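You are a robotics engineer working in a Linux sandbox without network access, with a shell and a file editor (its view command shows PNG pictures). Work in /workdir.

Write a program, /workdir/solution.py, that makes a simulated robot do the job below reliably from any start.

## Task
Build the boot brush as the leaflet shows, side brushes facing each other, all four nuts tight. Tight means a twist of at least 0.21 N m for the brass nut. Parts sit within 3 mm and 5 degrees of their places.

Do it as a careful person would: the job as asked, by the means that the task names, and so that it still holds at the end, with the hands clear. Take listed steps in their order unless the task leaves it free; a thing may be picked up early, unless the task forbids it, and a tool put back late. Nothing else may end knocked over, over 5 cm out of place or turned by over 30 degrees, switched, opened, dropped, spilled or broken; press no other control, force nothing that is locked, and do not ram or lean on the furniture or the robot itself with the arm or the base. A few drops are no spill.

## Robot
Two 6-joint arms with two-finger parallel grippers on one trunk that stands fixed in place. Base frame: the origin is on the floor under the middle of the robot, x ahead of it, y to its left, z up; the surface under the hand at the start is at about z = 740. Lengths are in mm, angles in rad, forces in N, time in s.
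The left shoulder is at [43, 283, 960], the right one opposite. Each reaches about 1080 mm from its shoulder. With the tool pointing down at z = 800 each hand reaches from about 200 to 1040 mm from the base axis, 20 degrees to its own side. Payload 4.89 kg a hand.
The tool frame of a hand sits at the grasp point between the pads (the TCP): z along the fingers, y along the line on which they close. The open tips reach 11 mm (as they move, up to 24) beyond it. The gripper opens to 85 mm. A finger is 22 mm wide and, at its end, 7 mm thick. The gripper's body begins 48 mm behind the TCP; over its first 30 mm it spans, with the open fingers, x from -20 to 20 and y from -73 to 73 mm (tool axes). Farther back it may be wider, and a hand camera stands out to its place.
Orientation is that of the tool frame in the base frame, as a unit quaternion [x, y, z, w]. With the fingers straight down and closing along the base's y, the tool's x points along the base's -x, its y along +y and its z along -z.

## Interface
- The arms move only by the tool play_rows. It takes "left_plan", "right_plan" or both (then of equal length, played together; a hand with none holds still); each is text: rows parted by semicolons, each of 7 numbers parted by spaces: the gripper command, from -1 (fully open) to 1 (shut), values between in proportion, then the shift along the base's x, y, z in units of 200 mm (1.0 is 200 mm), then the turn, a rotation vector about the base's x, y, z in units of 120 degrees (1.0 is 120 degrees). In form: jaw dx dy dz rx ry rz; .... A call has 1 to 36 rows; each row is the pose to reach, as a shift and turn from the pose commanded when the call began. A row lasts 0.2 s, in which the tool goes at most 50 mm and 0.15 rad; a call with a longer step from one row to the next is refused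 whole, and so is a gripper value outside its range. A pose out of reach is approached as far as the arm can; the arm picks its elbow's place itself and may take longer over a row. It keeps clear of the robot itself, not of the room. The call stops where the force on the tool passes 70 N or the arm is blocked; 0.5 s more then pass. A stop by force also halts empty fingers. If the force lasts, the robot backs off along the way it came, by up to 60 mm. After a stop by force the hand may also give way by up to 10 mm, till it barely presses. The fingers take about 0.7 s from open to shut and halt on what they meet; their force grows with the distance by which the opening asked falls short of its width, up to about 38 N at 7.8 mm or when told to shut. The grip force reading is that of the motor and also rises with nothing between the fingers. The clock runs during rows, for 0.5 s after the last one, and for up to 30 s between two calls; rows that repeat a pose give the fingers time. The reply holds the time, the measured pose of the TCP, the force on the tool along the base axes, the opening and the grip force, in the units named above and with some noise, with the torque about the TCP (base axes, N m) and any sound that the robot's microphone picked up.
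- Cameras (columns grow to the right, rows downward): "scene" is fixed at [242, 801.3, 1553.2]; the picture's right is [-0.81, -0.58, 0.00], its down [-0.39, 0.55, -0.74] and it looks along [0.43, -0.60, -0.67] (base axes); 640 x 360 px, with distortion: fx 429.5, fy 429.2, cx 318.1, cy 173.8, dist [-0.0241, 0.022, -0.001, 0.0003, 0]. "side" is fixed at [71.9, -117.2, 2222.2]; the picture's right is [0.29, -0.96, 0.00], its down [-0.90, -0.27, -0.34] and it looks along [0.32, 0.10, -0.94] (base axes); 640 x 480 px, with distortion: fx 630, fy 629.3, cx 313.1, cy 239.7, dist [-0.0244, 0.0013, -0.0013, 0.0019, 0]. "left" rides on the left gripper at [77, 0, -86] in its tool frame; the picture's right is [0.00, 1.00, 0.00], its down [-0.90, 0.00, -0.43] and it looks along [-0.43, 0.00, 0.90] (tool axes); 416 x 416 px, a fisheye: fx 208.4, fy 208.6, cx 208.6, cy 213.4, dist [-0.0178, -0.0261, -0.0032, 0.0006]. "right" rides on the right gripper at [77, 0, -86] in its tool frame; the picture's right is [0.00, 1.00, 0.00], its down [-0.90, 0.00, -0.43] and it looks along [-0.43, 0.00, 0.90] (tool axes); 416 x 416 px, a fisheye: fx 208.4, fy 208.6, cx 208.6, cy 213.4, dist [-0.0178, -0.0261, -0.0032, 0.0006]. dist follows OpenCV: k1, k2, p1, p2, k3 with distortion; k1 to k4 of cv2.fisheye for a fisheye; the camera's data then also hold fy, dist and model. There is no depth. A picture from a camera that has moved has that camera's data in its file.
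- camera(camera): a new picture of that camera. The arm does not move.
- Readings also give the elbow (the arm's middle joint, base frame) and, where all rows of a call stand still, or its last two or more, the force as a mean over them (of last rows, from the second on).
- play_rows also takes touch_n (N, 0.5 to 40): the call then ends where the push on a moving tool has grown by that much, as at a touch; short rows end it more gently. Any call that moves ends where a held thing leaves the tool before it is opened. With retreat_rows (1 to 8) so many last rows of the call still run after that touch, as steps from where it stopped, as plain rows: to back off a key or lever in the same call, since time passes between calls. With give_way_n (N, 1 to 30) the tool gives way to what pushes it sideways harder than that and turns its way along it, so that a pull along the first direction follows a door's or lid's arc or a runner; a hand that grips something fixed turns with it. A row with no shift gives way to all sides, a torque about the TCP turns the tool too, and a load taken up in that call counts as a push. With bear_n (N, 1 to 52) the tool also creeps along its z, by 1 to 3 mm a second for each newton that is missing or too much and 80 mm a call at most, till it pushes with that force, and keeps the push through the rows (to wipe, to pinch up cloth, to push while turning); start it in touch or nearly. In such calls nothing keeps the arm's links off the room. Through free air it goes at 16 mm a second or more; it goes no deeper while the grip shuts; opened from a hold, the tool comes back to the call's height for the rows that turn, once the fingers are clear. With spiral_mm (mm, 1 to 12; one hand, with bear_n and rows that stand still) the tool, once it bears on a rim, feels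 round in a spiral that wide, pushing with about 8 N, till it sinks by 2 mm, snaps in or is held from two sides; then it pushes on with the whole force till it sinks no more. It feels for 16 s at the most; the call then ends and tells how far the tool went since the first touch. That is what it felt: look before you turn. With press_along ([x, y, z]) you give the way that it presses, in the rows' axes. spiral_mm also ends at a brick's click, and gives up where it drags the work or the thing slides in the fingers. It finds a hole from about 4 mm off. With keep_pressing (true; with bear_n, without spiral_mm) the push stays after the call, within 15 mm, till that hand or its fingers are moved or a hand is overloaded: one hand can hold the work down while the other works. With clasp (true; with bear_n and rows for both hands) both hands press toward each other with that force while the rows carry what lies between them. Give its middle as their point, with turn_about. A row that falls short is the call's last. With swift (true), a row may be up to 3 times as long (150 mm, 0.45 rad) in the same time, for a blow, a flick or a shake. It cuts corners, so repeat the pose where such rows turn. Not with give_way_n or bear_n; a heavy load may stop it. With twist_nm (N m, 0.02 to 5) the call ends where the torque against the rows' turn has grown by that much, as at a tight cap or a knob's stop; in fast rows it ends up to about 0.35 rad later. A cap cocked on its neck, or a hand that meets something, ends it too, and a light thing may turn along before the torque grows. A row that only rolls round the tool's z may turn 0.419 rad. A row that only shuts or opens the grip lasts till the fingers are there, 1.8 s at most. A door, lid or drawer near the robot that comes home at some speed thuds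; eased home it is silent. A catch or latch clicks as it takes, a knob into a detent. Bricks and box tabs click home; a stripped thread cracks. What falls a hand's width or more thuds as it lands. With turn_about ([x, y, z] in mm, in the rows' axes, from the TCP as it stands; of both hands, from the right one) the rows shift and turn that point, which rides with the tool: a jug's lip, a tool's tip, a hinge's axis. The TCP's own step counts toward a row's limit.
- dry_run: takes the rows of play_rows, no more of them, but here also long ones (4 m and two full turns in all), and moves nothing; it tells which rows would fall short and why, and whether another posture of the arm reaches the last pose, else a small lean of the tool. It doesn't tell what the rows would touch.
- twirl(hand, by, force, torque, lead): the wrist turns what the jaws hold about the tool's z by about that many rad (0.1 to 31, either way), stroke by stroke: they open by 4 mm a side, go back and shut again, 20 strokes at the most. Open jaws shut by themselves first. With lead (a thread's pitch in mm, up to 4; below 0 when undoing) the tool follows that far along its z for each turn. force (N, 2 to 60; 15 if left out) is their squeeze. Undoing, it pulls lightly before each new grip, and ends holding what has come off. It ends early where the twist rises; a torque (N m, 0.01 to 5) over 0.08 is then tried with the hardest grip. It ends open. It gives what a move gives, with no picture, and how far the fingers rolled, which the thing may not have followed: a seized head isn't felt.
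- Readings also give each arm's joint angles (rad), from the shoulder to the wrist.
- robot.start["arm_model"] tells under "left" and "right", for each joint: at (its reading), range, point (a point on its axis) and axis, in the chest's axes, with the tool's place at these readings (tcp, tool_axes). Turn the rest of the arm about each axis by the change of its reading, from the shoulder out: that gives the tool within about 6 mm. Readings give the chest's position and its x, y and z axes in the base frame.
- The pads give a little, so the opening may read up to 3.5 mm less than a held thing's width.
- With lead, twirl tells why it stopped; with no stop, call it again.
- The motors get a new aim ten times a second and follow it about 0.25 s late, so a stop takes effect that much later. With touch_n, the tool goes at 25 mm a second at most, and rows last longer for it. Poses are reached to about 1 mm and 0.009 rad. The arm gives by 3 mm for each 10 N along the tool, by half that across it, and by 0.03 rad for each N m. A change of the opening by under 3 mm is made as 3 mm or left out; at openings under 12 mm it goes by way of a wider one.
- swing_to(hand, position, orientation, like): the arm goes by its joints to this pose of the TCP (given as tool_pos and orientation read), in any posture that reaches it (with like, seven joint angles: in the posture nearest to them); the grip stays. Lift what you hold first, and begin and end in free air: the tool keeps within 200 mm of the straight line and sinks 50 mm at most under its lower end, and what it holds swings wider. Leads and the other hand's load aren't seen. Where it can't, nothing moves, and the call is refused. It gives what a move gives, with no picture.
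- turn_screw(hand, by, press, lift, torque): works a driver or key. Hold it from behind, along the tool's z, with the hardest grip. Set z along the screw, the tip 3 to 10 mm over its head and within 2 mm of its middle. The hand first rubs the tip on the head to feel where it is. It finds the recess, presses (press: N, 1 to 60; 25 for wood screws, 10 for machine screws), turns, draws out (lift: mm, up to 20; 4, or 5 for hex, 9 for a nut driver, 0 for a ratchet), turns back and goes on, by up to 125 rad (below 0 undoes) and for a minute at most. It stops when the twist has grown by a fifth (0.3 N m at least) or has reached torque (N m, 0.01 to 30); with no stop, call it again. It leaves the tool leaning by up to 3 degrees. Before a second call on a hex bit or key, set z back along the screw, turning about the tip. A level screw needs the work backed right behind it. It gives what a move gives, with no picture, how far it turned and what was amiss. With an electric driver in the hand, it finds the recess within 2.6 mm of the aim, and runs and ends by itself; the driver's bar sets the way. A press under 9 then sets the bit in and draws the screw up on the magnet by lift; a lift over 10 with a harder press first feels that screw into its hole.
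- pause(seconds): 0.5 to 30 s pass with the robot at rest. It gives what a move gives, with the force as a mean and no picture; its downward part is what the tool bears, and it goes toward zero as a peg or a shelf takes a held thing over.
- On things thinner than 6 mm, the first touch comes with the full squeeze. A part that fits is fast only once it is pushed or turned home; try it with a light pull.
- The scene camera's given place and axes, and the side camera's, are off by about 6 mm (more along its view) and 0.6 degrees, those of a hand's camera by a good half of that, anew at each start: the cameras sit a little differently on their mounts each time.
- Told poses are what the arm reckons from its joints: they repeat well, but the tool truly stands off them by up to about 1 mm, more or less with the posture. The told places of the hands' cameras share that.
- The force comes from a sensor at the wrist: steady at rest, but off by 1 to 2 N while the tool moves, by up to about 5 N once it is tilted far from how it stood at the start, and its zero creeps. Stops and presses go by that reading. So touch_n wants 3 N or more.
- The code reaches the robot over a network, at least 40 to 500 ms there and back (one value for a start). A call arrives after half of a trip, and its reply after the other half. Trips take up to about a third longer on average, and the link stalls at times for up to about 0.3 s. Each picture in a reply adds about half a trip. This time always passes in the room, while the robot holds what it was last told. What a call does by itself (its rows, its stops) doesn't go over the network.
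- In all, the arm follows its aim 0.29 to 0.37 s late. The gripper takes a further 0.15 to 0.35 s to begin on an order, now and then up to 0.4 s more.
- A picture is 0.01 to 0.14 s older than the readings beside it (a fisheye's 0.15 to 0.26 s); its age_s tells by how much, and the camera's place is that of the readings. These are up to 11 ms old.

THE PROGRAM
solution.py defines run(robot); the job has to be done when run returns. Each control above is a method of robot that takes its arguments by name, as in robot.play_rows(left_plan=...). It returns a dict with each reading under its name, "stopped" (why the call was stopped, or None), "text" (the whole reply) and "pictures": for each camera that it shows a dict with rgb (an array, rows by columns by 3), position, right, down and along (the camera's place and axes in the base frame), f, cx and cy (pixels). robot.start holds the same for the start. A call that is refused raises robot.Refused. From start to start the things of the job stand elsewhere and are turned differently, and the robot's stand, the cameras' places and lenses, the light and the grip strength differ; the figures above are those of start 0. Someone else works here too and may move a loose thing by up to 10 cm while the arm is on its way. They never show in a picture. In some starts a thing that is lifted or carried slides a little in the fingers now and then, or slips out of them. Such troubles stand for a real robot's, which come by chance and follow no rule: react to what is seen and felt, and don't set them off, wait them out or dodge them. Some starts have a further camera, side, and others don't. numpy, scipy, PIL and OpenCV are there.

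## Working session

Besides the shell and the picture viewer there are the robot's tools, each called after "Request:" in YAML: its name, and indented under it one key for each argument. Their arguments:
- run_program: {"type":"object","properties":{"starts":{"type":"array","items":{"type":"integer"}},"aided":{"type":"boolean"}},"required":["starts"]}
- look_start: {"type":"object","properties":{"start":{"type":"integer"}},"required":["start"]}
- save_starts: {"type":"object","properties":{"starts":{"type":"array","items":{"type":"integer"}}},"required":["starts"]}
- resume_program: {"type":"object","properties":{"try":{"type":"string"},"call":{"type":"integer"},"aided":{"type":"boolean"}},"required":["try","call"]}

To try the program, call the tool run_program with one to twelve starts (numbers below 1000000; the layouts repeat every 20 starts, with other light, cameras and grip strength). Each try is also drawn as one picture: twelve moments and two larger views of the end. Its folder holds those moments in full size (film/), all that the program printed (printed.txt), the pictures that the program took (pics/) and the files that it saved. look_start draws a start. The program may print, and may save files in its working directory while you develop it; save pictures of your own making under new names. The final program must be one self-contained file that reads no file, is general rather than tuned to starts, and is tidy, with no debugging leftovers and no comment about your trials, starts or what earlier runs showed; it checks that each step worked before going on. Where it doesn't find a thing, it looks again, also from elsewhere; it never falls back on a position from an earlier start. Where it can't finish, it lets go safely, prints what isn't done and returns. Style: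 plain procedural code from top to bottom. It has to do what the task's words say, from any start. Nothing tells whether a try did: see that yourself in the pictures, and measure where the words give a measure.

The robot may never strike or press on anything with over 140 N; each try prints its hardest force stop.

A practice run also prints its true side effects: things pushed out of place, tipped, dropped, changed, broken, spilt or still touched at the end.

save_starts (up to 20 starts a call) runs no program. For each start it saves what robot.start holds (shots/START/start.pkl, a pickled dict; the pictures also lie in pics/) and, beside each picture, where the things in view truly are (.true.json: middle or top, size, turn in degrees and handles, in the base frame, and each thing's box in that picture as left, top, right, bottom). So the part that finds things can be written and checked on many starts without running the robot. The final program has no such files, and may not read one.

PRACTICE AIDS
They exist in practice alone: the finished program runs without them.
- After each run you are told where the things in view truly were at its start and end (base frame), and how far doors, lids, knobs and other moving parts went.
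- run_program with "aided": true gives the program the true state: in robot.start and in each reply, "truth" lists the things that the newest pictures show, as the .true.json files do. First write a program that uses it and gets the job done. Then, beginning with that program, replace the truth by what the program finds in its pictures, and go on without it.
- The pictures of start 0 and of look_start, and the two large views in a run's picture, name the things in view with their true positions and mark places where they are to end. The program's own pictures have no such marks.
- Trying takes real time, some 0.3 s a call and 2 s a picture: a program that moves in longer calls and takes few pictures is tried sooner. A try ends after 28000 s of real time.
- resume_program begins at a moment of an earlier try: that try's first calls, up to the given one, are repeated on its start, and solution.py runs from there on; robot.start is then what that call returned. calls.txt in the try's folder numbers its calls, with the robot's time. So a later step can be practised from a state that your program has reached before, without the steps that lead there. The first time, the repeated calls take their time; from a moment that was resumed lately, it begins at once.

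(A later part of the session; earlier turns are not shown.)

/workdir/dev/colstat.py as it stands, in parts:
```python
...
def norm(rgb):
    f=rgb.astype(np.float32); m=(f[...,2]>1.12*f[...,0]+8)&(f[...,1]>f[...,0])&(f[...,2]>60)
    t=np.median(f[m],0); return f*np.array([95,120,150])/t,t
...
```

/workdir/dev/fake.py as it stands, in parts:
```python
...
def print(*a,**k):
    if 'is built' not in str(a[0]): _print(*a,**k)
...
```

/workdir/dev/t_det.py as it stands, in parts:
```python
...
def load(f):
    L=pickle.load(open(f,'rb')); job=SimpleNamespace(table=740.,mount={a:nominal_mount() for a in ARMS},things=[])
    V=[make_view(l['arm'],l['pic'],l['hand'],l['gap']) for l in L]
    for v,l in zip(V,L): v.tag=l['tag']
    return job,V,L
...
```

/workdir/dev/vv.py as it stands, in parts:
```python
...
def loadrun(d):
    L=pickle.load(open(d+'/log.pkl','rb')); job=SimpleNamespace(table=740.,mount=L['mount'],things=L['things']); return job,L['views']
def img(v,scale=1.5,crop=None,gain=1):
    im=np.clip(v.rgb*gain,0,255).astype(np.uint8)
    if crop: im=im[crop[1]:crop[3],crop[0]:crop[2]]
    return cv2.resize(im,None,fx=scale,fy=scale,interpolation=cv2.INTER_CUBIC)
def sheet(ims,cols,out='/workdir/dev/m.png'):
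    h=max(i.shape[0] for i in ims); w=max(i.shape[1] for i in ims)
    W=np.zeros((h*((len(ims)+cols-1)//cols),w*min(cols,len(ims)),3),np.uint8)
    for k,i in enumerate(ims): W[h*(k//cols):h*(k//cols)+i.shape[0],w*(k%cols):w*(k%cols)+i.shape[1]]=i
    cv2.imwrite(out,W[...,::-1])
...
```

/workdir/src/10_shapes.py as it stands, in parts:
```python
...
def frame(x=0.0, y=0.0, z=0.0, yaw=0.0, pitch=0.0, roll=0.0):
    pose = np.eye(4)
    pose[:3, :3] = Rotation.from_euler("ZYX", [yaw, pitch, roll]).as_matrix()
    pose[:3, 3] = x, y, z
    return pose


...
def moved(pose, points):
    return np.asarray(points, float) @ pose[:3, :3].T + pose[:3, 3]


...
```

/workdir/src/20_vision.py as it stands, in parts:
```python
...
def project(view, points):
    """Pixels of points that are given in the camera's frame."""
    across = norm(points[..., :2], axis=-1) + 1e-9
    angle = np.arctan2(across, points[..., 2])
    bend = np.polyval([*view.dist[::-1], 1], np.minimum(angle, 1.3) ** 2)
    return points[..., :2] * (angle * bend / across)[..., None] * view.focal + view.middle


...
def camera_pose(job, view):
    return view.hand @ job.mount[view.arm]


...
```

```bash
cd /workdir && cat src/20_vision.py
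```

```text
# ---------------------------------------------------------------- pictures

def nominal_mount():
    """The hand camera's axes (right, down, along) and place in the hand's frame."""
    mount = frame(-77, 0, 86)
    mount[:3, :3] = [[0, 0.90316, 0.4293], [1, 0, 0], [0, 0.4293, -0.90316]]
    return mount


def make_view(arm, picture, hand, gap):
    """A hand camera's picture, its colours scaled so that the table looks alike in all."""
    rgb = picture["rgb"].astype(np.float32)
    red, green, blue = np.moveaxis(rgb, -1, 0)
    table = (blue > 1.12 * red + 6) & (green > red) & (blue > 50)
    if table.sum() > 500:
        rgb *= (TABLE_COLOUR / np.median(rgb[table], 0)).astype(np.float32)
    hand = hand.copy()
    axes = np.c_[picture["right"], picture["down"], picture["along"]]
    hand[:3, :3] = Rotation.from_matrix(axes @ nominal_mount()[:3, :3].T).as_matrix()
    return SimpleNamespace(
        arm=arm, rgb=rgb, hand=hand, gap=gap, held=[], dist=np.array(picture["dist"]),
        focal=np.array([picture["f"], picture["fy"]]), middle=np.array([picture["cx"], picture["cy"]]))


def project(view, points):
    """Pixels of points that are given in the camera's frame."""
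    across = norm(points[..., :2], axis=-1) + 1e-9
    angle = np.arctan2(across, points[..., 2])
    bend = np.polyval([*view.dist[::-1], 1], np.minimum(angle, 1.3) ** 2)
    return points[..., :2] * (angle * bend / across)[..., None] * view.focal + view.middle


def sample(image, pixels, mode=cv2.INTER_LINEAR):
    pixels = pixels.astype(np.float32)
    return cv2.remap(image, pixels[..., 0], pixels[..., 1], mode)


def in_picture(view, pixels):
    size = np.array(view.rgb.shape[1::-1])
    return norm(pixels - size / 2, axis=-1) < 0.47 * size.min()


def grown(boxes, by):
    return [(middle, half + by) for middle, half in boxes]


def finger_boxes(job, view):
    return boxes_at(inv(job.mount[view.arm]), grown(hand_boxes(view.gap), 1.5))


def own_boxes(job, view):
    """What the hand and its load put in the way of its camera, in the camera's frame."""
    return finger_boxes(job, view) + boxes_at(inv(job.mount[view.arm]), grown(view.held, 2))


def camera_pose(job, view):
    return view.hand @ job.mount[view.arm]


def materials(rgb):
    """For each material, how much each pixel looks like it, from 0 to 1."""
    red, green, blue = np.moveaxis(rgb, -1, 0)
    total = red + green + blue + 6
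    warm, yellow, light = (red - blue) / total, (green - (red + blue) / 2) / total, total / 3

    def over(value, low, high):
        return np.clip((value - low) / (high - low), 0, 1)

    wood = over(warm, 0.0, 0.08) * over(yellow, 0.04, 0.02)
    grey = over(warm, -0.11, -0.075) * over(warm, 0.09, 0.04)
    return {
        "table": over(warm, -0.06, -0.11) * over(light, 30, 50),
        "steel": grey * over(light, 100, 140),
        "paper": over(warm, -0.08, -0.04) * over(warm, 0.14, 0.09) * over(light, 90, 125),
        "brass": over(warm, 0.03, 0.12) * over(yellow, 0.015, 0.04),
        "beech": wood * over(yellow, -0.03, -0.015) * over(light, 70, 100),
        "board": wood * over(yellow, -0.005, -0.02) * over(light, 40, 58),
        "bristle": wood * over(warm, 0.1, 0.17) * over(light, 85, 62),
        "black": over(warm, -0.1, -0.05) * over(warm, 0.2, 0.13) * over(light, 60, 42),
    }


# ---------------------------------------------------------------- fitting a shape to its edges

def contour(edges, pose):
    """Where the edges run as the camera sees them, the way out from them, and which can show."""
    corner, face, side = edges[:, :3], edges[:, 3:6], edges[:, 6:9]
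    sight = unit(inv(pose)[:3, 3] - corner)
    facing, siding = ((normal * sight).sum(1, keepdims=True) for normal in (face, side))
    bulge = unit(np.where(facing * siding < 0, abs(siding) * face + abs(facing) * side, side))
    sharp = edges[:, 10:11] > 0
    shows = np.where(sharp, facing > 0.1, facing * siding < 0)
    return corner + edges[:, 11:] * (bulge - face - side), np.where(facing > 0, side, face), shows[:, 0]


def find_edges(view, shape, pose, blockers, reach):
    """Seek the shape's edges within reach pixels of where its pose in the camera puts them.

    Returns the points met, their pixels, the way out in the picture, and for all that were
    sought whether they were met and whether they bound the shape's length and its width.
    """
    edges = shape.edges
    points, outward, shows = contour(edges, pose)
    pixels = project(view, moved(pose, points))
    outside = moved(pose, edges[:, :3] + 1.2 * (edges[:, 3:6] + edges[:, 6:9]))
    shows &= in_picture(view, pixels) & ~hidden(outside, grown(boxes_at(pose, shape.boxes), -0.2))
    shows &= ~hidden(outside * np.where(edges[:, 9:10] == UNBLUE, 10, 1), blockers)
    edges, points, outward, pixels = edges[shows], points[shows], outward[shows], pixels[shows]
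    if not len(edges):
        return points, pixels, pixels, np.zeros((0, 3), bool)
    tangent, out = (unit(project(view, moved(pose, points + 0.1 * way)) - pixels)
                    for way in (np.cross(edges[:, 3:6], edges[:, 6:9]), outward))
    normal = tangent[:, ::-1] * [1, -1]
    normal *= np.sign((out * normal).sum(1))[:, None]

    blur = max(0.65, reach / 3.5)
    rim = int(10 * blur)
    steps = np.arange(-4 * reach - rim, 4 * reach + rim + 1) / 4
    grid = pixels[:, None] + normal[:, None] * steps[:, None]
    colours = sum(sample(view.rgb, grid + s * tangent[:, None], cv2.INTER_CUBIC) for s in (-0.7, 0.7)) / 2
    red, blue, shade = colours[..., 0], colours[..., 2], edges[:, 9:10].astype(int)
    profile = np.choose(shade, [red, red - 0.63 * blue, np.minimum(red, blue), -blue])
    fall = -4 * gaussian_filter1d(profile, 4 * blur, axis=1, order=1)
    before, after = np.roll(fall, 1, 1), np.roll(fall, -1, 1)
    table_beyond = np.roll(blue > 1.15 * red + 3, -int(4 * blur + 4), 1)
    peak = ((fall > before) & (fall >= after) & (fall * blur > 2.3) & (abs(steps) <= reach)
            & (table_beyond | (shade != UNBLUE)))
    best = np.arange(len(edges)), (peak * fall / (1 + 0.7 * (steps / reach) ** 2)).argmax(1)
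    offset = steps[best[1]] + ((before - after) / (8 * (before - 2 * fall + after) - 1e-9))[best]
    met, way = peak[best], abs(edges[:, 3:5] + edges[:, 6:8])
    return points[met], (pixels + normal * offset[:, None])[met], normal[met], np.c_[met, way > 0.6]


def fit_edges(views, shape, placing, blockers, spread, reaches):
    """Fit the parameters of placing(x, view), the shape's pose in that view's camera.

    spread is how far each parameter is expected to be from zero. Returns the
    parameters and the match: the share of the edges in view that were met within a pixel,
    lengthwise or across, whichever is less.
    """
    spread = np.array(spread, float)
    x = np.zeros(len(spread))
    for reach in reaches:
        found = [find_edges(view, shape, placing(x, view), blocks, reach)
                 for view, blocks in zip(views, blockers)]

        def misses(at):
            return np.concatenate([((project(view, moved(placing(at, view), points)) - pixels) * normal).sum(1)
                                   for view, (points, pixels, normal, _) in zip(views, found)])

        miss = misses(x)
        slope = np.stack([(misses(x + d) - miss) / 1e-3 for d in np.diag(spread) * 1e-3], 1)
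        step = np.zeros(len(x))
        for _ in range(6):
            weight = 1 / (1 + ((miss + slope @ step) / (0.25 * reach)) ** 2)
            step = -np.linalg.solve(slope.T @ (slope * weight[:, None]) + np.eye(len(x)),
                                    slope.T @ (miss * weight) + x / spread)
        x = x + step * spread
    met, *groups = np.concatenate([f[3] for f in found]).T
    met[met.copy()] = np.abs(misses(x)) < 1
    return x, min(met[group].sum() / max(6, group.sum()) for group in groups)


def scene_boxes(job, without=()):
    return [b for thing in job.things if not any(thing is t for t in without) and thing.holder is None
            for b in boxes_at(thing.pose, SHAPES[thing.kind].boxes)]


def blockers_of(job, view, thing):
    others = grown(scene_boxes(job, [thing]), 1)
    return own_boxes(job, view) + boxes_at(inv(camera_pose(job, view)), others)


def fit_standing(job, views, thing, reaches=(7, 4, 2.5, 1.5, 1.5), spread=(10, 10, 0.05, 0.15)):
    """Refine the place and heading of a thing that stands level. Returns its pose and the match."""
    def placing(x, view):
        return inv(camera_pose(job, view)) @ frame(*x[:3]) @ thing.pose @ frame(yaw=x[3])

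    x, match = fit_edges(views, SHAPES[thing.kind], placing,
                         [blockers_of(job, view, thing) for view in views], spread, reaches)
    return frame(*x[:3]) @ thing.pose @ frame(yaw=x[3]), match


def fit_held(job, view, thing):
    """The pose in the hand of a thing just gripped: the fingers centre it, but not along their width."""
    def placing(x, _):
        return inv(job.mount[view.arm]) @ frame(*x) @ thing.pose

    x, _ = fit_edges([view], SHAPES[thing.kind], placing, [finger_boxes(job, view)],
                     (2, 0.1, 0.05, 0.002), (5, 2.5, 1.5, 1.5))
    return frame(*x) @ thing.pose


def fit_mount(job, views, base):
    """Fit the base's pose together with the true seat of the camera that took the views."""
    arm = views[0].arm

    def placing(x, view):
        return inv(camera_pose(job, view) @ frame(*x[4:])) @ frame(*x[:3]) @ base.pose @ frame(yaw=x[3])

    x, match = fit_edges(views, SHAPES["base"], placing, [blockers_of(job, view, base) for view in views],
                         [10, 10, 5, 0.1, 3, 3, 3, 0.007, 0.007, 0.007], (9, 6, 4, 2.5, 1.5, 1.5))
    return frame(*x[:3]) @ base.pose @ frame(yaw=x[3]), job.mount[arm] @ frame(*x[4:]), match


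# ---------------------------------------------------------------- finding things

CELL = 2.5
GRID = np.meshgrid(np.arange(180, 1100, CELL), np.arange(-780, 820, CELL))


def plan_maps(job, views, height):
    """Maps of each material at this height over the table, and of where the air is free."""
    xs, ys = GRID[0][0], GRID[1][:, 0]
    grid = np.stack([*GRID, np.full(GRID[0].shape, job.table + height)], -1)
    sums, weights = {}, np.full(grid.shape[:2], 1e-3, np.float32)
    free = np.zeros(grid.shape[:2], np.float32)
    for view in views:
        camera = camera_pose(job, view)
        near = np.s_[slice(*np.searchsorted(ys, camera[1, 3] + np.array([-420, 420]))),
                     slice(*np.searchsorted(xs, camera[0, 3] + np.array([-420, 420])))]
        points = moved(inv(camera), grid[near])
        pixels = project(view, points)
        steep = (camera[2, 3] - job.table - height) / norm(points, axis=-1)
        weight = sample(view.clear, pixels) * np.clip((steep - 0.66) / 0.34, 0, 1) ** 2
        for name, likeness in view.materials.items():
            seen = sample(likeness, pixels)
            sums.setdefault(name, np.zeros_like(free))[near] += weight * seen
            if name == "table":
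                free[near] = np.maximum(free[near], seen * (weight > 0.02))
        weights[near] += weight
    return {name: total / weights for name, total in sums.items()}, free


def mark_materials(job, view):
    """Add to a view the materials that it shows and the pixels that the hand leaves clear."""
    view.materials = materials(cv2.GaussianBlur(view.rgb, (0, 0), 0.7))
    rows, columns = np.indices(view.rgb.shape[:2])
    view.clear = in_picture(view, np.stack([columns, rows], -1)).astype(np.float32)
    for part in own_boxes(job, view):
        hull = cv2.convexHull(project(view, skin([part], 12)).round().astype(np.int32))
        cv2.fillConvexPoly(view.clear, hull, 0)


def stencil(rectangles, yaw, x, y, margin):
    """How far each of the cells x, y lies in the rectangles, grown by the margin and turned by yaw."""
    along, across = x * np.cos(yaw) + y * np.sin(yaw), y * np.cos(yaw) - x * np.sin(yaw)
    inside = [np.minimum.reduce([along - x0, x1 - along, across - y0, y1 - across])
              for x0, x1, y0, y1 in rectangles]
    return np.clip((np.max(inside, 0) + margin) / CELL + 0.5, 0, 1).astype(np.float32)


def candidates(maps, shape):
    """The places where the maps look most like the shape from above: score, x, y, yaw."""
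    rectangles = [face[1] for face in shape.faces]
    radius = int(max(np.hypot(max(-r[0], r[1]), max(-r[2], r[3])) for r in rectangles) / CELL) + 7
    cells = np.meshgrid(*[np.arange(-radius, radius + 1) * CELL] * 2)
    free = maps[min(face[2] for face in shape.faces)][1]
    best, best_yaw = np.zeros_like(free), np.zeros_like(free)

    def mean_under(image, mask):
        return np.maximum(cv2.filter2D(image, -1, mask / mask.sum(), borderType=cv2.BORDER_CONSTANT), 0)

    for yaw in np.radians(shape.yaws):
        shares = [mean_under(maps[height][0][material], stencil([bounds], yaw, *cells, -1.5))
                  for material, bounds, height in shape.faces]
        score = np.sqrt(np.min(shares, 0) * np.mean(shares, 0))
        if all(face[0] != "table" for face in shape.faces):
            score *= mean_under(free, stencil(rectangles, yaw, *cells, 10) - stencil(rectangles, yaw, *cells, 2.5)) ** 2
        best_yaw[score > best] = yaw
        best = np.maximum(best, score)
    found = []
    for _ in range(shape.count + 3):
        at = np.unravel_index(best.argmax(), best.shape)
        x, y = GRID[0][at], GRID[1][at]
        found.append((best[at], x, y, best_yaw[at]))
        best *= 1 - stencil(rectangles, best_yaw[at], GRID[0] - x, GRID[1] - y, 10)
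    return found


def nearest_views(job, views, pose, count=3):
    return sorted(views, key=lambda view: norm((camera_pose(job, view) @ frame(z=80) - pose)[:2, 3]))[:count]


def overlaps(job, thing):
    """Whether the thing would stand inside another one."""
    others = scene_boxes(job, [thing])
    return distance(skin(boxes_at(thing.pose, grown(SHAPES[thing.kind].boxes, -2)), 6), others) < 0


def missing(job, kind):
    return SHAPES[kind].count - sum(thing.kind == kind for thing in job.things)


def new_thing(kind, pose):
    """A thing in the room; while a hand holds it, its pose is given in that hand's frame."""
    return SimpleNamespace(kind=kind, pose=pose, holder=None, seat=None, home=None, width=None)


def forget(job, thing):
    job.things = [other for other in job.things if other is not thing]


def put_at(job, thing, pose):
    """Note a thing's new pose; what is built on the base goes along with it."""
    if thing is job.base:
        for other in job.things:
            if other.seat is not None:
                other.pose = pose @ inv(thing.pose) @ other.pose
    thing.pose = pose


def find_base(job, views):
    """Note where the views show the base. Returns whether they do."""
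    shape, fits, before = SHAPES["base"], [], job.base.pose
    for _, x, y, yaw in candidates({BOARD_TOP: plan_maps(job, views, BOARD_TOP)}, shape):
        for flip in shape.flips:
            put_at(job, job.base, frame(x, y, job.table, yaw) @ flip)
            fits.append(fit_standing(job, nearest_views(job, views, job.base.pose), job.base))
    pose, match = max(fits, key=lambda fit: fit[1])
    put_at(job, job.base, pose if match > 0.35 else before)
    return match > 0.35


def find_things(job, views):
    """Forget the loose things that are no longer in their places, and add those that the views show."""
    for thing in job.things:
        if thing is not job.base and thing.seat is None and thing.holder is None:
            thing.pose, match = fit_standing(job, nearest_views(job, views, thing.pose), thing)
            if match < 0.5:
                forget(job, thing)
    shapes = {kind: shape for kind, shape in SHAPES.items() if missing(job, kind)}
    maps = {height: plan_maps(job, views, height)
            for height in {face[2] for shape in shapes.values() for face in shape.faces}}
    found = []
    for kind, shape in shapes.items():
        for score, x, y, yaw in candidates(maps, shape):
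            for flip in shape.flips:
                thing = new_thing(kind, frame(x, y, job.table, yaw) @ flip)
                if score > 0.1 and not overlaps(job, thing):
                    thing.pose, match = fit_standing(job, nearest_views(job, views, thing.pose), thing)
                    found.append((match * score ** 0.3, thing))
    for merit, thing in sorted(found, key=lambda entry: -entry[0]):
        if merit > 0.35 and missing(job, thing.kind) and not overlaps(job, thing):
            job.things.append(thing)


def table_outline(job, views):
    """The corners of the table top, as far as the views show it."""
    seen = (plan_maps(job, views, 0)[0]["table"] > 0.7).astype(np.uint8)
    _, labels, sizes, _ = cv2.connectedComponentsWithStats(cv2.erode(seen, np.ones((5, 5), np.uint8)))
    top = labels == 1 + sizes[1:, cv2.CC_STAT_AREA].argmax()
    return cv2.convexHull(np.c_[GRID[0][top], GRID[1][top]].astype(np.float32))
```

```bash
cd /workdir && cat dev/wrap.py dev/fake.py dev/su.sh dev/pr.sh dev/sv.py dev/pv.py dev/slips.py dev/build.sh
```

```text
# ---- dev logging
import pickle, traceback, copy
np.set_printoptions(suppress=True, precision=2, linewidth=220)
_V = []
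_J = []
def _log(*a):
    j = _J[0] if _J else None
    print('[%4.0f]' % (j.read['time_s'] if j else 0), *a)
def _c(P):
    c = coords(P); c[3:] = np.degrees(c[3:]); return c
def _wrap(name, after=None, before=None):
    f = globals()[name]
    def g(*a, **k):
        if not _J and hasattr(a[0], 'robot'): _J.append(a[0])
        s = before(*a, **k) if before else None
        r = f(*a, **k)
        if after: after(r, s, *a, **k)
        return r
    globals()[name] = g
_T = []
_NM = {'boot brush base': 'base', 'wooden cheek': 'cheek', 'brass nut': 'nut', 'boot brush leaflet': 'leaflet'}
_CE = {'sole brush': (0, 0, 20), 'heel bar': (0, 0, 16.6), 'cheek': (0, 0, 52.5), 'side brush': (0, 16, 29.5), 'top rail': (0, 0, 4), 'nut': (0, 0, 7)}
def _true_held(job, arm):
    t = held_by(job, arm); H = hand_pose(job, arm); c = moved(H @ t.pose, _CE[t.kind])
    L = [u for u in _T[0] if _NM.get(u['name'], u['name']) == t.kind]
    if not L: return 'unseen'
    u = min(L, key=lambda u: norm(c - u['centre']))
    return '%s tilt %s' % (((np.array(u['centre']) - c) @ H[:3, :3]).round(1), u['tilt'])
def _view(r, s, job, arm, **k):
    r.id = len(_V); r.time = job.read['time_s']; r.things = copy.deepcopy(job.things)
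    r.truth = _T[0] if _T else None
    if r.truth and held_by(job, arm): _log('  true', _true_held(job, arm))
    v = copy.copy(r); v.rgb = np.clip(r.rgb, 0, 255).astype(np.uint8); v.fits = r.fits = []; _V.append(v)
_wrap('take_view', _view)
def _fs(r, s, job, views, thing, *a, **k):
    if _FIND: return
    for v in views: v.fits.append((thing.kind, r[0], False))
    _log('  fit', thing.kind, 'v', [v.id for v in views], 'd', _c(inv(thing.pose) @ r[0])[:4], 'm %.2f' % r[1])
_FIND = []
_wrap('fit_standing', _fs)
def _fh(r, s, job, view, thing, *a, **k):
    view.fits.append((thing.kind, r, True))
    _log('  held', thing.kind, 'v', view.id, 'd', _c(r @ inv(thing.pose))[0].round(2), 'gap', view.gap)
_wrap('fit_held', _fh)
def _ft(r, s, job, *a):
    _FIND.clear(); _log('found', [(t.kind, *(int(round(v)) for v in _c(t.pose)[[0, 1, 3]])) for t in job.things if not any(t is u for u in s)], 'missing', [k for k in SHAPES if missing(job, k)])
_wrap('find_things', _ft, lambda job, *a: _FIND.append(1) or list(job.things))
_wrap('find_base', lambda r, s, job, *a: (_FIND.clear(), _log('base', r, _c(job.base.pose)[:4])), lambda job, *a: _FIND.append(1))
_wrap('set_down', lambda r, s, job, arm, p: _log('SET DOWN', s.kind, _c(s.pose)[:4]), lambda job, arm, p: held_by(job, arm))
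_wrap('take_stock', None, lambda job: _log('STOCK'))
_wrap('fit_mount', lambda r, s, job, views, base: _log('mount', views[0].arm, len(views), _c(r[0])[:4], _c(inv(nominal_mount()) @ r[1]), '%.2f' % r[2]))
_wrap('pick', None, lambda job, arm, t, grip: _log('PICK', arm, t.kind, _c(t.pose)[[0, 1, 3]], 'grip', _c(grip.pose).round()))
_wrap('fit', None, lambda job, arm, t, seat: _log('PLACE', arm, t.kind, _c(seat)[:4]))
import sys
def _lower(r, s, job, arm, *a, **k):
    who = sys._getframe(2).f_code.co_name
    if r > 1.2 or _N[0] - s[0] > s[1] + 2: _log('  lower', who, 'left %.1f' % r, 'calls', _N[0] - s[0] - s[1])
_wrap('lower', _lower, lambda job, arm, goal, force, step=2.0: (_N[0], 1))
_N = [0]
def _play(r, s, job, arm, poses, **k):
    _N[0] += 1
    pass
    if _ENTER and len(poses) == 2 and poses[0] is poses[1] and not _LAND:
        if len(_ENTER) > 1: _ENTER[-1] = _ENTER[-1].split('>')[0] + '>%.1f' % (hand_pose(job, arm)[2, 3] - _ENTER[0])
_ENTER = []; _LAND = []
_wrap('play', _play)
def _land(r, s, job, arm, goal, points, within):
    _LAND.clear()
    if _ENTER:
        e = _c(inv(_G[0]) @ hand_pose(job, arm)); _ENTER.append('(%.1f %.1f %.1f n%d)' % (e[0], e[1], e[3], _N[0] - s))
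_wrap('land', _land, lambda *a: _LAND.append(1) or _N[0])
_G = []
_enter = enter
def enter(job, arm, thing, seat):
    _G[:] = [seat @ frame(z=HANDLING[thing.kind].entry) @ inv(thing.pose)]; _ENTER[:] = [_G[0][2, 3]]
    try: return _enter(job, arm, thing, seat)
    finally:
        _log('  probes', len(_ENTER) - 1, *(_ENTER[1:] if len(_ENTER) < 6 else _ENTER[1:3] + ['..'] + _ENTER[-2:])); _ENTER.clear()
_run = run
class _R:
    def __init__(s, r): s.r = r; s.n = 0
    def __getattr__(s, n):
        f = getattr(s.r, n)
        if n in ('start', 'Refused'): return f
        def g(**k):
            r = f(**k); s.n += 1
            if 'truth' in r: _T[:] = [r['truth']]
            if r.get('stopped') and 'as was asked' not in r['stopped'] and n != 'twirl': _log('  STOP call', s.n, r['left_wrist_force'], r['right_wrist_force'], r['stopped'], r['left_tool_pos'], r['right_tool_pos'])
            extra = {q: r[q] for q in r if not q.startswith(('left', 'right', 'chest', 'time', 'truth', 'text', 'pictures', 'stopped', 'taken'))}
            if n == 'twirl':
                a = k['hand']; _log('  twirl', r[a + '_tool_pos'][2], r[a + '_wrist_force'], r[a + '_finger_gap'], '|', r['stopped'], '|', extra)
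            elif extra: _log('  extra call', s.n, extra)
            return r
        return g
def run(robot):
    try: _run(_R(robot))
    except Exception: print(traceback.format_exc()[-450:])
    finally:
        if _J: pickle.dump(dict(views=_V, mount=_J[0].mount, things=_J[0].things), open('log.pkl', 'wb'))
        print('\n' * 3 + ' ' * 2500)
import sys,glob,time,pickle,traceback
for _f in sorted(glob.glob('/workdir/src/*.py')): exec(open(_f).read())
sys.path.insert(0,'/workdir/dev'); from truth import things
np.set_printoptions(suppress=True,precision=1,linewidth=200)
NM={'boot brush base':'base','wooden cheek':'cheek','brass nut':'nut','boot brush leaflet':'leaflet'}
def true_pose(t):
    k=NM.get(t['name'],t['name']); T=frame(*t['centre'][:2],740,np.radians(t['yaw']))
    off={'base':frame(y=14),'cheek':frame(yaw=np.pi/2),'top rail':frame(yaw=np.pi/2),'side brush':frame(16,yaw=np.pi/2),'leaflet':frame(y=-96.5,yaw=np.pi/2)}.get(k,np.eye(4))
    return k,T@off
LEAF={8:(857,57,-0.11),13:(880,-60,0),14:(900,60,0)}
S=SimpleNamespace()
def setread(job,arm,P):
    job.read[arm+'_tool_pos']=list(P[:3,3]); job.read[arm+'_orientation']=list(Rotation.from_matrix(P[:3,:3]@np.diag([-1.,1,-1])).as_quat())
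def play(job,arm,poses,**k):
    S.rows+=len(poses)
    for P in poses:
        if stretch(arm,P)>817 or stretch(arm,P)<120 or abs(wrist_turn(arm,P))>2.96: S.notes.append('REACH %s %s %.0f %.2f'%(arm,P[:3,3],stretch(arm,P),wrist_turn(arm,P)))
    job.aim[arm]=poses[-1]; setread(job,arm,poses[-1]); job.read['stopped']=None
def set_gap(job,arm,gap):
    job.read[arm+'_finger_gap']=gap if gap else S.w
def take_view(job,arm,**k): return SimpleNamespace(arm=arm)
def mark_materials(*a): pass
def fit_standing(job,views,thing,*a):
    S.nv.append((len(views),thing.kind)); return thing.pose,1
def fit_held(job,view,thing,*a): return thing.pose
def fit_mount(job,views,base):
    if len(views)<5: S.notes.append('calib%d'%len(views))
    return base.pose,nominal_mount(),1
def find_base(job,views): put_at(job,job.base,S.base); return True
def find_things(job,views):
    if len(job.things)==1: job.things+=[new_thing(k,P) for k,P in S.T if k!='base']
def table_outline(job,views):
    P=np.array([P[:2,3] for k,P in S.T if k!='leaflet']); x0=P[:,0].min()-50; return np.array([(x0,-650),(1000,-650),(1000,650),(x0,650)],np.float32)
_pick=pick
def pick(job,arm,thing,grip):
    S.w=grip.width; r=room_at(job,arm,thing.pose@grip.pose,grip.gap,without=[thing])
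    if r<6: S.notes.append('%s room %.0f'%(thing.kind,r))
    S.seq+=arm[0]; _pick(job,arm,thing,grip)
_sd=set_down
def set_down(job,arm,p):
    t=held_by(job,arm); _sd(job,arm,p); S.notes.append('SET %s %s'%(t.kind,t.pose[:2,3]))
_lower=lower
def lower(job,arm,goal,force,*a):
    return _lower(job,arm,goal,force,*a)+(4 if job.read[arm+'_finger_gap']==S.w and not held_by(job,arm) else 0)
_enter=enter
def enter(job,arm,thing,seat):
    how=HANDLING[thing.kind]; r=room_at(job,arm,seat@frame(z=how.short)@inv(thing.pose),thing.width+5)
    if r<-2.5: S.notes.append('%s seatroom %.0f'%(thing.kind,r))
    _enter(job,arm,thing,seat)
class R:
    Refused=KeyError
    def twirl(s,**k): s.start['stopped']='the twist at the wrist rose to the torque asked for'; s.start['fingers rolled']=40; return s.start
_print=print
def print(*a,**k):
    if 'is built' not in str(a[0]): _print(*a,**k)
def go(s,seed=None):
    S.T=[true_pose(t) for t in things(s)]; S.rows=0; S.notes=[]; S.nv=[]; S.seq=''
    if s in LEAF: S.T.append(('leaflet',frame(*LEAF[s][:2],740,LEAF[s][2])))
    if seed is not None:
        rng=np.random.default_rng(seed*100+s); job=SimpleNamespace(things=[new_thing(k,P) for k,P in S.T])
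        P=np.array([P[:2,3] for k,P in S.T if k!='leaflet']); lo,hi=P.min(0),P.max(0)
        for t in job.things:
            if t.kind=='leaflet': continue
            old=t.pose
            for _ in range(30):
                d=rng.uniform(-70,70,2)*(0.3 if t.kind=='base' else 1); t.pose=frame(*d)@old@frame(yaw=rng.uniform(-3.14,3.14)*(0.05 if t.kind=='base' else 1))
                if (t.pose[:2,3]>lo-20).all() and (t.pose[:2,3]<hi+20).all() and distance(skin(boxes_at(t.pose,SHAPES[t.kind].boxes),6),scene_boxes(job,[t]))>15: break
            else: t.pose=old
        S.T=[(t.kind,t.pose) for t in job.things]
    S.base=[P for k,P in S.T if k=='base'][0]
    r=R(); d=pickle.load(open('/workdir/shots/%d/start.pkl'%s,'rb')); r.start=d; t0=time.time()
    try: run(r)
    except Exception: print(traceback.format_exc()[-400:])
    print(s,seed,S.seq,'rows',S.rows,'%.0fs'%(time.time()-t0),S.notes[:8],[k for n,k in S.nv[:0]],flush=True)
if __name__=='__main__':
    seed=None if sys.argv[1]=='-' else int(sys.argv[1])
    for s in (map(int,sys.argv[2:]) if sys.argv[2:] else range(20)): go(s,seed)
# usage: su.sh width maxlines starts...
w=$1; n=$2; shift; shift
for s in "$@"; do echo "== $s"; sh /workdir/dev/pr.sh $s 2000 | grep -E "Looking|Not done|STOP|heard|Error|SET|missing \['|probes ([3-9]|[12][0-9])|is built" | sed -E 's/found .* missing/missing/; s/Looking again: the //; s/ +/ /g; s/STOP call ([0-9]+) .*stopped in row/STOP \1 row/; s/; the commanded.*//; s/(probes [0-9]+).*/\1/; s/SET DOWN ([a-z ]+).*/set \1/; s/extra call [0-9]+//' | tr '\n' '|' | sed -E 's/(\[ ?[0-9]+\] missing \[[^]]*\]\|)(\[ ?[0-9]+\] missing \[[^]]*\]\|)+/\1../g' | cut -c1-$w; echo; done
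d=$(ls -d /workdir/runs/*_start$1 | tail -1); cut -c1-${2:-230} $d/printed.txt | grep -v '^\s*$'
# usage: sv.py start cols scale half id id ...   (half=208 → whole picture)
import sys,glob
A=sys.argv; __name__='m'
exec(open('/workdir/dev/vv.py').read())
d=A[1] if '/' in A[1] else sorted(glob.glob('/workdir/runs/*_start%s'%A[1]))[-1]
job,V=loadrun(d); cols,scale,half=int(A[2]),float(A[3]),int(A[4]); ims=[]
for spec in A[5:]:
    p=spec.split(':'); v=V[int(p[0])]; v.rgb=v.rgb.astype(np.float32); job.things=v.things
    c=np.array([int(q) for q in p[1].split(',')]) if len(p)>1 else np.array([208,208])
    x0,y0=np.clip(c-half,0,416-2*half)
    im=img(v,scale,(x0,y0,x0+2*half,y0+2*half),1.15)
    for kind,pose,held in v.fits:
        if held: P=inv(job.mount[v.arm])@pose; bl=finger_boxes(job,v)
        else:
            P=inv(camera_pose(job,v))@pose
            t=min([t for t in v.things if t.kind==kind and t.holder is None],key=lambda t:norm((t.pose-pose)[:3,3])); put=t.pose; bl=blockers_of(job,v,t)
        q,px,n,cnt=find_edges(v,SHAPES[kind],P,bl,2)
        if len(q):
            for a,b in zip(project(v,moved(P,q)),px):
                cv2.circle(im,tuple(np.round((a-[x0,y0]+.5)*scale-.5).astype(int)),1,(0,255,0),-1)
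                cv2.circle(im,tuple(np.round((b-[x0,y0]+.5)*scale-.5).astype(int)),1 if scale>2 else 0,(255,0,0),-1)
    cv2.putText(im,p[0],(4,16),0,.6,(255,255,0),2); ims.append(im)
sheet(ims,cols)
# usage: pv.py cols scale x0,y0,x1,y1 start:id ...
import sys,glob
A=sys.argv; __name__='m'
exec(open('/workdir/dev/vv.py').read())
C={}; ims=[]
for spec in A[4:]:
    s,i=spec.split(':')
    if s not in C: C[s]=loadrun(s if '/' in s else sorted(glob.glob('/workdir/runs/*_start%s'%s))[-1])
    im=img(C[s][1][int(i)],float(A[2]),[int(q) for q in A[3].split(',')],1.2); cv2.putText(im,spec[-8:],(4,16),0,.6,(255,255,0),2); ims.append(im)
sheet(ims,int(A[1]))
import re,sys,glob,numpy as np
np.set_printoptions(suppress=True,precision=1)
for s in sys.argv[1:]:
    d=sorted(glob.glob('/workdir/runs/*_start%s'%s))[-1]; last=None; n=0; out=[]
    for l in open(d+'/printed.txt'):
        if 'PICK' in l: kind=' '.join(l.split('PICK')[1].split('[')[0].split()[1:]); last=None; n+=1
        m=re.search(r'\[ *(\d+)\]   true \[(.*)\] tilt (\S+)',l)
        if m:
            v=np.array([float(q) for q in m.group(2).split()]+[float(m.group(3))])
            if last is not None and abs(v-last).max()>1.9: out.append('%s@%s %s->%s'%(kind,m.group(1),last,v))
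            last=v
        if 'slipped' in l: out.append(l.strip())
    print(s,n,'picks'); [print('   ',o) for o in out]
cd /workdir; cat src/*.py > solution.py; [ "$1" = final ] || cat dev/wrap.py >> solution.py; python3 -c "exec(open('/workdir/solution.py').read())" && wc -l solution.py
```

```bash
cd /workdir && for s in 8 10 12 17 18 21 15 19; do echo "=== $s"; grep -n -B6 -A3 "slipped out" runs/016_start$s/printed.txt | cut -c1-260 | head -34; done
```

```text
=== 8
72-[ 414]   fit cheek v [54, 55, 56] d [-0.12  0.25 -0.01 -0.04] m 0.91
73-[ 414]   fit cheek v [56] d [-0.03  0.01 -0.01  0.02] m 0.89
74-[ 425]   true [0.1 0.1 0.5] tilt 0
75-[ 425]   held cheek v 57 d 0.28 gap 14.8
76-[ 427] PLACE left cheek [100.   0.  24.  90.]
77-[ 427]   STOP call 254 [-0.1, 0.1, -0.8] [0.7, -0.4, 0.4] stopped in row 7 (left hand): the held thing left the tool; the commanded pose is now the measured one [701.1, 577.8, 980.6] [480.3, -519.7, 1055.0]
78:Looking again: the cheek slipped out of the left hand.
79-[ 429] STOCK
80-[ 471] base True [667.91 105.32 740.1   90.68]
81-[ 471] found [] missing ['cheek']
=== 10
88-[ 610]   fit cheek v [64, 65, 66] d [ 0.22  0.18  0.01 -0.01] m 0.78
89-[ 610]   fit cheek v [66] d [ 0.16 -0.07  0.    0.03] m 0.65
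90-[ 621]   true [0.2 0.5 0.5] tilt 0
91-[ 621]   held cheek v 67 d -0.07 gap 15.0
92-[ 623] PLACE left cheek [-100.    0.   24.  -90.]
93-[ 623]   STOP call 347 [-1.5, 0.0, 0.4] [0.4, 0.0, 0.3] stopped in row 4 (left hand): the held thing left the tool; the commanded pose is now the measured one [488.6, 253.2, 930.6] [479.3, -520.2, 1055.4]
94:Looking again: the cheek slipped out of the left hand.
95-[ 624] STOCK
96-[ 674] base True [537.72 -24.23 740.42 -89.79]
97-[ 674] found [] missing ['cheek']
=== 12
162-[1387]   fit side brush v [119] d [-0.04  0.04 -0.01 -0.09] m 0.96
163-[1397]   true [-0.   0.6  0.5] tilt 0
164-[1397]   held side brush v 120 d 0.1 gap 72.0
165-[1399] PLACE right side brush [94.5  0.  69.  90. ]
166-[1399]   extra call 866 {'heard': 'thud'}
167-[1402]   STOP call 867 [-0.3, 0.6, -0.1] [0.0, -0.1, -0.2] stopped in row 1 (right hand): the held thing left the tool; the commanded pose is now the measured one [479.7, 520.1, 1055.4] [592.2, -335.2, 981.8]
168:Looking again: the side brush slipped out of the right hand.
169-[1403] STOCK
170-[1449] base True [516.81  29.85 740.21 -83.07]
171-[1449] found [] missing ['side brush']
=== 17
14-[ 187]   true [-0.3 -0.6 -2.1] tilt 3
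15-[ 189]   true [-0.4 -0.  -2.6] tilt 3
16-[ 191]   true [ 0.1 -0.2 -2.3] tilt 3
17-[ 191]   fit base v [40, 41, 42] d [ 0.26 -0.1   0.01 -0.07] m 0.99
18-[ 191]   fit base v [42] d [-0.09  0.05  0.    0.  ] m 1.00
19-[ 192]   STOP call 106 [0.3, 0.2, 0.0] [-0.5, -0.4, 0.4] stopped in row 8 (left hand): the held thing left the tool; the commanded pose is now the measured one [541.4, -58.4, 908.7] [480.0, -519.9, 1055.2]
20:Looking again: the sole brush slipped out of the left hand.
21-[ 194] STOCK
22-[ 237] base True [541.74 -50.53 739.79 -90.33]
23-[ 237] found [] missing ['sole brush']
--
91-[1079]   fit sole brush v [272, 273, 274] d [ 1.96 -0.33  0.   -0.03] m 0.67
92-[1079]   fit sole brush v [274] d [ 0.16  0.29  0.   -0.28] m 0.90
93-[1089]   true [ 1.8 -0.3  1.2] tilt 0
94-[1089]   held sole brush v 275 d 0.28 gap 36.0
95-[1091] PLACE left sole brush [  0.   0.  24. 180.]
96-[1091]   STOP call 661 [0.3, 0.4, 0.0] [-0.8, -0.2, -0.5] stopped in row 6 (left hand): the held thing left the tool; the commanded pose is now the measured one [371.1, -125.9, 878.7] [479.2, -520.1, 1055.2]
97:Looking again: the sole brush slipped out of the left hand.
98-[1093] STOCK
99-[1136] base True [541.98 -50.62 739.79 -90.31]
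100-[1136] found [] missing ['sole brush']
=== 18
25-[ 196]   fit sole brush v [32] d [0.01 0.12 0.   0.06] m 0.78
26-[ 206]   true [-0.6 -0.5  1. ] tilt 0
27-[ 206]   held sole brush v 33 d -0.37 gap 36.0
28-[ 208] PLACE left sole brush [  0.  52.  24. 180.]
29-[ 208]   STOP call 113 [-0.3, -0.5, -0.2] [0.6, -0.1, -0.6] stopped in row 7 (left hand): the held thing left the tool; the commanded pose is now the measured one [541.5, 257.9, 907.9] [479.8, -519.3, 1054.8]
30-[ 208]   extra call 113 {'heard': 'thud'}
31:Looking again: the sole brush slipped out of the left hand.
32-[ 210] STOCK
33-[ 253] base True [535.83   1.26 739.73  87.33]
34-[ 253] found [('sole brush', 598, 276, 118)] missing []
=== 21
193-[1203]   fit nut v [126, 127, 128] d [-0.02 -0.3   0.   -0.  ] m 0.99
194-[1203]   fit nut v [128] d [-0.01  0.05  0.   -0.  ] m 0.97
195-[1213]   true [0.  0.3 0. ] tilt 1
196-[1213]   held nut v 129 d 0.37 gap 30.0
197-[1215] PLACE right nut [-100.  -55.  137.  180.]
198-[1215]   STOP call 621 [-0.4, 1.2, 0.1] [0.2, -0.3, -1.5] stopped in row 7 (right hand): the held thing left the tool; the commanded pose is now the measured one [478.8, 520.3, 1056.2] [750.5, -340.2, 903.8]
199:Looking again: the nut slipped out of the right hand.
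200-[1217] STOCK
201-[1262] base True [589.45 -67.59 740.4  -87.93]
202-[1262] found [] missing ['nut']
=== 15
=== 19
```

```bash
cd /workdir && cat dev/vv.py dev/truth.py; ls runs/016_start8 runs/016_start8/film; python3 - <<'E'
import pickle,numpy as np,glob,sys
from types import SimpleNamespace
for s in ['016_start8','016_start10','016_start12','016_start17','016_start18','016_start21']:
    L=pickle.load(open('runs/%s/log.pkl'%s,'rb')); V=L['views']; seen={}
    for v in V:
        for t in v.truth or []:
            if t.get('tilt',0)>8:
                key=(t['name'],tuple(np.round(np.array(t['centre'])/5).astype(int)))
                seen.setdefault(key,[t,[]])[1].append(v.id)
    print(s)
    for k,(t,ids) in seen.items():
        if 'leaflet' in t['name']: continue
        print('  ',{q:t[q] for q in t if q not in('box',)},ids[:14])
E
```

```text
import sys,pickle
exec(open('/workdir/dev/e_head.py').read())
def loadrun(d):
    L=pickle.load(open(d+'/log.pkl','rb')); job=SimpleNamespace(table=740.,mount=L['mount'],things=L['things']); return job,L['views']
def img(v,scale=1.5,crop=None,gain=1):
    im=np.clip(v.rgb*gain,0,255).astype(np.uint8)
    if crop: im=im[crop[1]:crop[3],crop[0]:crop[2]]
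    return cv2.resize(im,None,fx=scale,fy=scale,interpolation=cv2.INTER_CUBIC)
def sheet(ims,cols,out='/workdir/dev/m.png'):
    h=max(i.shape[0] for i in ims); w=max(i.shape[1] for i in ims)
    W=np.zeros((h*((len(ims)+cols-1)//cols),w*min(cols,len(ims)),3),np.uint8)
    for k,i in enumerate(ims): W[h*(k//cols):h*(k//cols)+i.shape[0],w*(k%cols):w*(k%cols)+i.shape[1]]=i
    cv2.imwrite(out,W[...,::-1])
if __name__=='__main__':
    job,V=loadrun(sys.argv[1]); tags=sys.argv[4].split(',')
    sheet([img(v,float(sys.argv[3])) for v in V if v.tag in tags],int(sys.argv[2]))
def overlay(job,v,kind,pose,scale=4,half=70,reach=2,blockers=None,centre=None,gain=1):
    """pose: in base frame"""
    P=inv(camera_pose(job,v))@pose
    c=project(v,moved(P,centre if centre is not None else [0,0,10]))
    x0,y0=np.clip((c-half).astype(int),0,416-2*half)
    im=img(v,scale,(x0,y0,x0+2*half,y0+2*half),gain)
    p,px,n,cnt=find_edges(v,SHAPES[kind],P,own_boxes(job,v) if blockers is None else blockers,reach)
    if len(p):
        for a,b in zip(project(v,moved(P,p)),px):
            cv2.circle(im,tuple(np.round((a-[x0,y0]+.5)*scale-.5).astype(int)),1,(0,255,0),-1)
            cv2.circle(im,tuple(np.round((b-[x0,y0]+.5)*scale-.5).astype(int)),1,(255,0,0),-1)
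    return im
import json,glob,pickle,sys
def things(s):
    out={}
    for f in glob.glob(f'/workdir/shots/{s}/pics/*.true.json'):
        for t in json.load(open(f))['things']:
            out[(t['name'],tuple(t['centre']))]=t
    return sorted(out.values(),key=lambda t:t['name'])
if __name__=='__main__':
  for s in range(20):
    d=pickle.load(open(f'/workdir/shots/{s}/start.pkl','rb'))
    print('==',s,list(d['pictures']),d['left_tool_pos'],d['right_tool_pos'],d['chest position'])
    for t in things(s):
        print('  ',t['name'],t['centre'],t['size'],t['yaw'],t['tilt'],t['foot_top_z'],{k:v for k,v in t.items() if k not in('name','centre','size','yaw','tilt','foot_top_z','box')} or '')
runs/016_start8:
calls.txt
film
film.png
log.pkl
pics
printed.txt
solution.py

runs/016_start8/film:
00_0s.png
01_35s.png
02_90s.png
03_119s.png
04_172s.png
05_240s.png
06_334s.png
07_471s.png
08_650s.png
09_763s.png
10_894s.png
11_1039s.png
016_start8
   {'name': 'wooden cheek', 'centre': [617.0, 545.0, 756.0], 'size': [32.0, 140.0, 105.0], 'yaw': -156.0, 'tilt': 90, 'foot_top_z': [740.0, 772.0]} [58, 59, 60, 61, 62, 63, 64, 65, 66, 67, 68, 69, 70, 71]
016_start10
   {'name': 'wooden cheek', 'centre': [451.0, 193.0, 756.0], 'size': [32.0, 140.0, 105.0], 'yaw': 62.0, 'tilt': 90, 'foot_top_z': [740.0, 772.0]} [68, 69, 70, 71, 72, 73, 74, 75, 76, 77, 78, 79, 80, 81]
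016_start12
   {'name': 'side brush', 'centre': [566.0, -425.0, 768.0], 'size': [44.0, 72.0, 59.0], 'yaw': 14.0, 'tilt': 88, 'foot_top_z': [740.0, 796.0]} [121, 122, 123, 124, 125, 126, 127, 128, 129, 130, 131, 132, 133, 134]
016_start17
   {'name': 'sole brush', 'centre': [335.0, -111.0, 758.0], 'size': [110.0, 36.0, 41.0], 'yaw': -121.0, 'tilt': 94, 'foot_top_z': [739.0, 777.0]} [276, 277, 278, 279, 280, 281, 282, 283, 284, 285, 286, 287, 288, 289]
016_start18
   {'name': 'sole brush', 'centre': [602.0, 277.0, 758.0], 'size': [110.0, 36.0, 41.0], 'yaw': -62.0, 'tilt': 94, 'foot_top_z': [739.0, 777.0]} [34, 35, 36, 37, 38, 39, 40, 41, 42, 43, 44, 45, 46, 47]
   {'name': 'heel bar', 'centre': [548.0, 245.0, 778.0], 'size': [120.0, 16.0, 34.0], 'yaw': 64.0, 'tilt': 24, 'foot_top_z': [740.0, 816.0]} [102, 103, 104, 105, 106, 107, 108, 109, 110, 111, 112, 113, 114, 115]
016_start21
   {'name': 'brass nut', 'centre': [790.0, -298.0, 755.0], 'size': [30.0, 30.0, 14.0], 'yaw': 141.0, 'tilt': 90, 'foot_top_z': [738.0, 772.0]} [130, 131, 132, 133, 134, 135, 136, 137, 138, 139, 140, 141, 142, 143]
```

```bash
cd /workdir && cat dev/e_head.py | head -20; cat > dev/at.py <<'E'
# usage: at.py scale half n  run:x,y,z:firstid-lastid ...   -> the n nearest views of that point
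import sys,glob
A=sys.argv; __name__='m'
exec(open('/workdir/dev/vv.py').read())
scale,half,n=float(A[1]),int(A[2]),int(A[3]); ims=[]
for spec in A[4:]:
    r,p,ids=spec.split(':'); p=np.array([float(q) for q in p.split(',')]); a,b=map(int,ids.split('-'))
    job,V=loadrun(sorted(glob.glob('/workdir/runs/*%s'%r))[-1])
    for v in sorted(V[a:b+1],key=lambda v:norm((camera_pose(job,v)@frame(z=80))[:2,3]-p[:2]))[:n]:
        c=project(v,moved(inv(camera_pose(job,v)),p)); x0,y0=np.clip((c-half).astype(int),0,416-2*half)
        v.rgb=v.rgb.astype(np.float32); im=img(v,scale,(x0,y0,x0+2*half,y0+2*half),1.2); cv2.putText(im,'%s:%d'%(r,v.id),(4,16),0,.5,(255,255,0),1); ims.append(im)
sheet(ims,int(1300//(2*half*scale)))
E
python3 dev/at.py 2.6 60 2 016_start8:617,545,756:58-70 016_start10:451,193,756:68-80 016_start12:566,-425,768:121-133 016_start17:335,-111,758:276-288 016_start18:602,277,758:34-46 016_start21:790,-298,755:130-142
```

```text
import pickle
for _f in ('10_shapes','20_vision','30_motion'): exec(open('/workdir/src/%s.py'%_f).read())
np.set_printoptions(suppress=True,precision=2,linewidth=200)
NM={'boot brush base':'base','wooden cheek':'cheek','brass nut':'nut','boot brush leaflet':'leaflet'}
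def true_pose(t):
    k=NM.get(t['name'],t['name']); T=frame(*t['centre'][:2],740,np.radians(t['yaw']))
    off={'base':frame(y=14),'cheek':frame(yaw=np.pi/2),'top rail':frame(yaw=np.pi/2),'side brush':frame(16,yaw=np.pi/2),'leaflet':frame(y=-96.5,yaw=np.pi/2)}.get(k,np.eye(4))
    return k,T@off
LOG=[]
def new_job(robot):
    job=SimpleNamespace(robot=robot,read=robot.start,table=740.,mount={a:nominal_mount() for a in ARMS},things=[],jaw={a:-1. for a in ARMS})
    job.aim={a:hand_pose(job,a) for a in ARMS}
    job.things=[SimpleNamespace(kind=k,pose=P,holder=None) for k,P in map(true_pose,robot.start['truth'])]
    return job
def shot(job,arm,tag,**kw):
    v=take_view(job,arm); v.tag=tag; v.other=hand_pose(job,'left' if arm=='right' else 'right'); v.__dict__.update(kw); LOG.append(v); return v
def save(job):
    pickle.dump(dict(views=LOG,mount=job.mount,things=job.things),open('log.pkl','wb'))
def park(job,a):
    q=coords(job.aim[a]); q[2]=1050; move(job,a,frame(*q),frame(480,ARMS[a]*520,1050))
```

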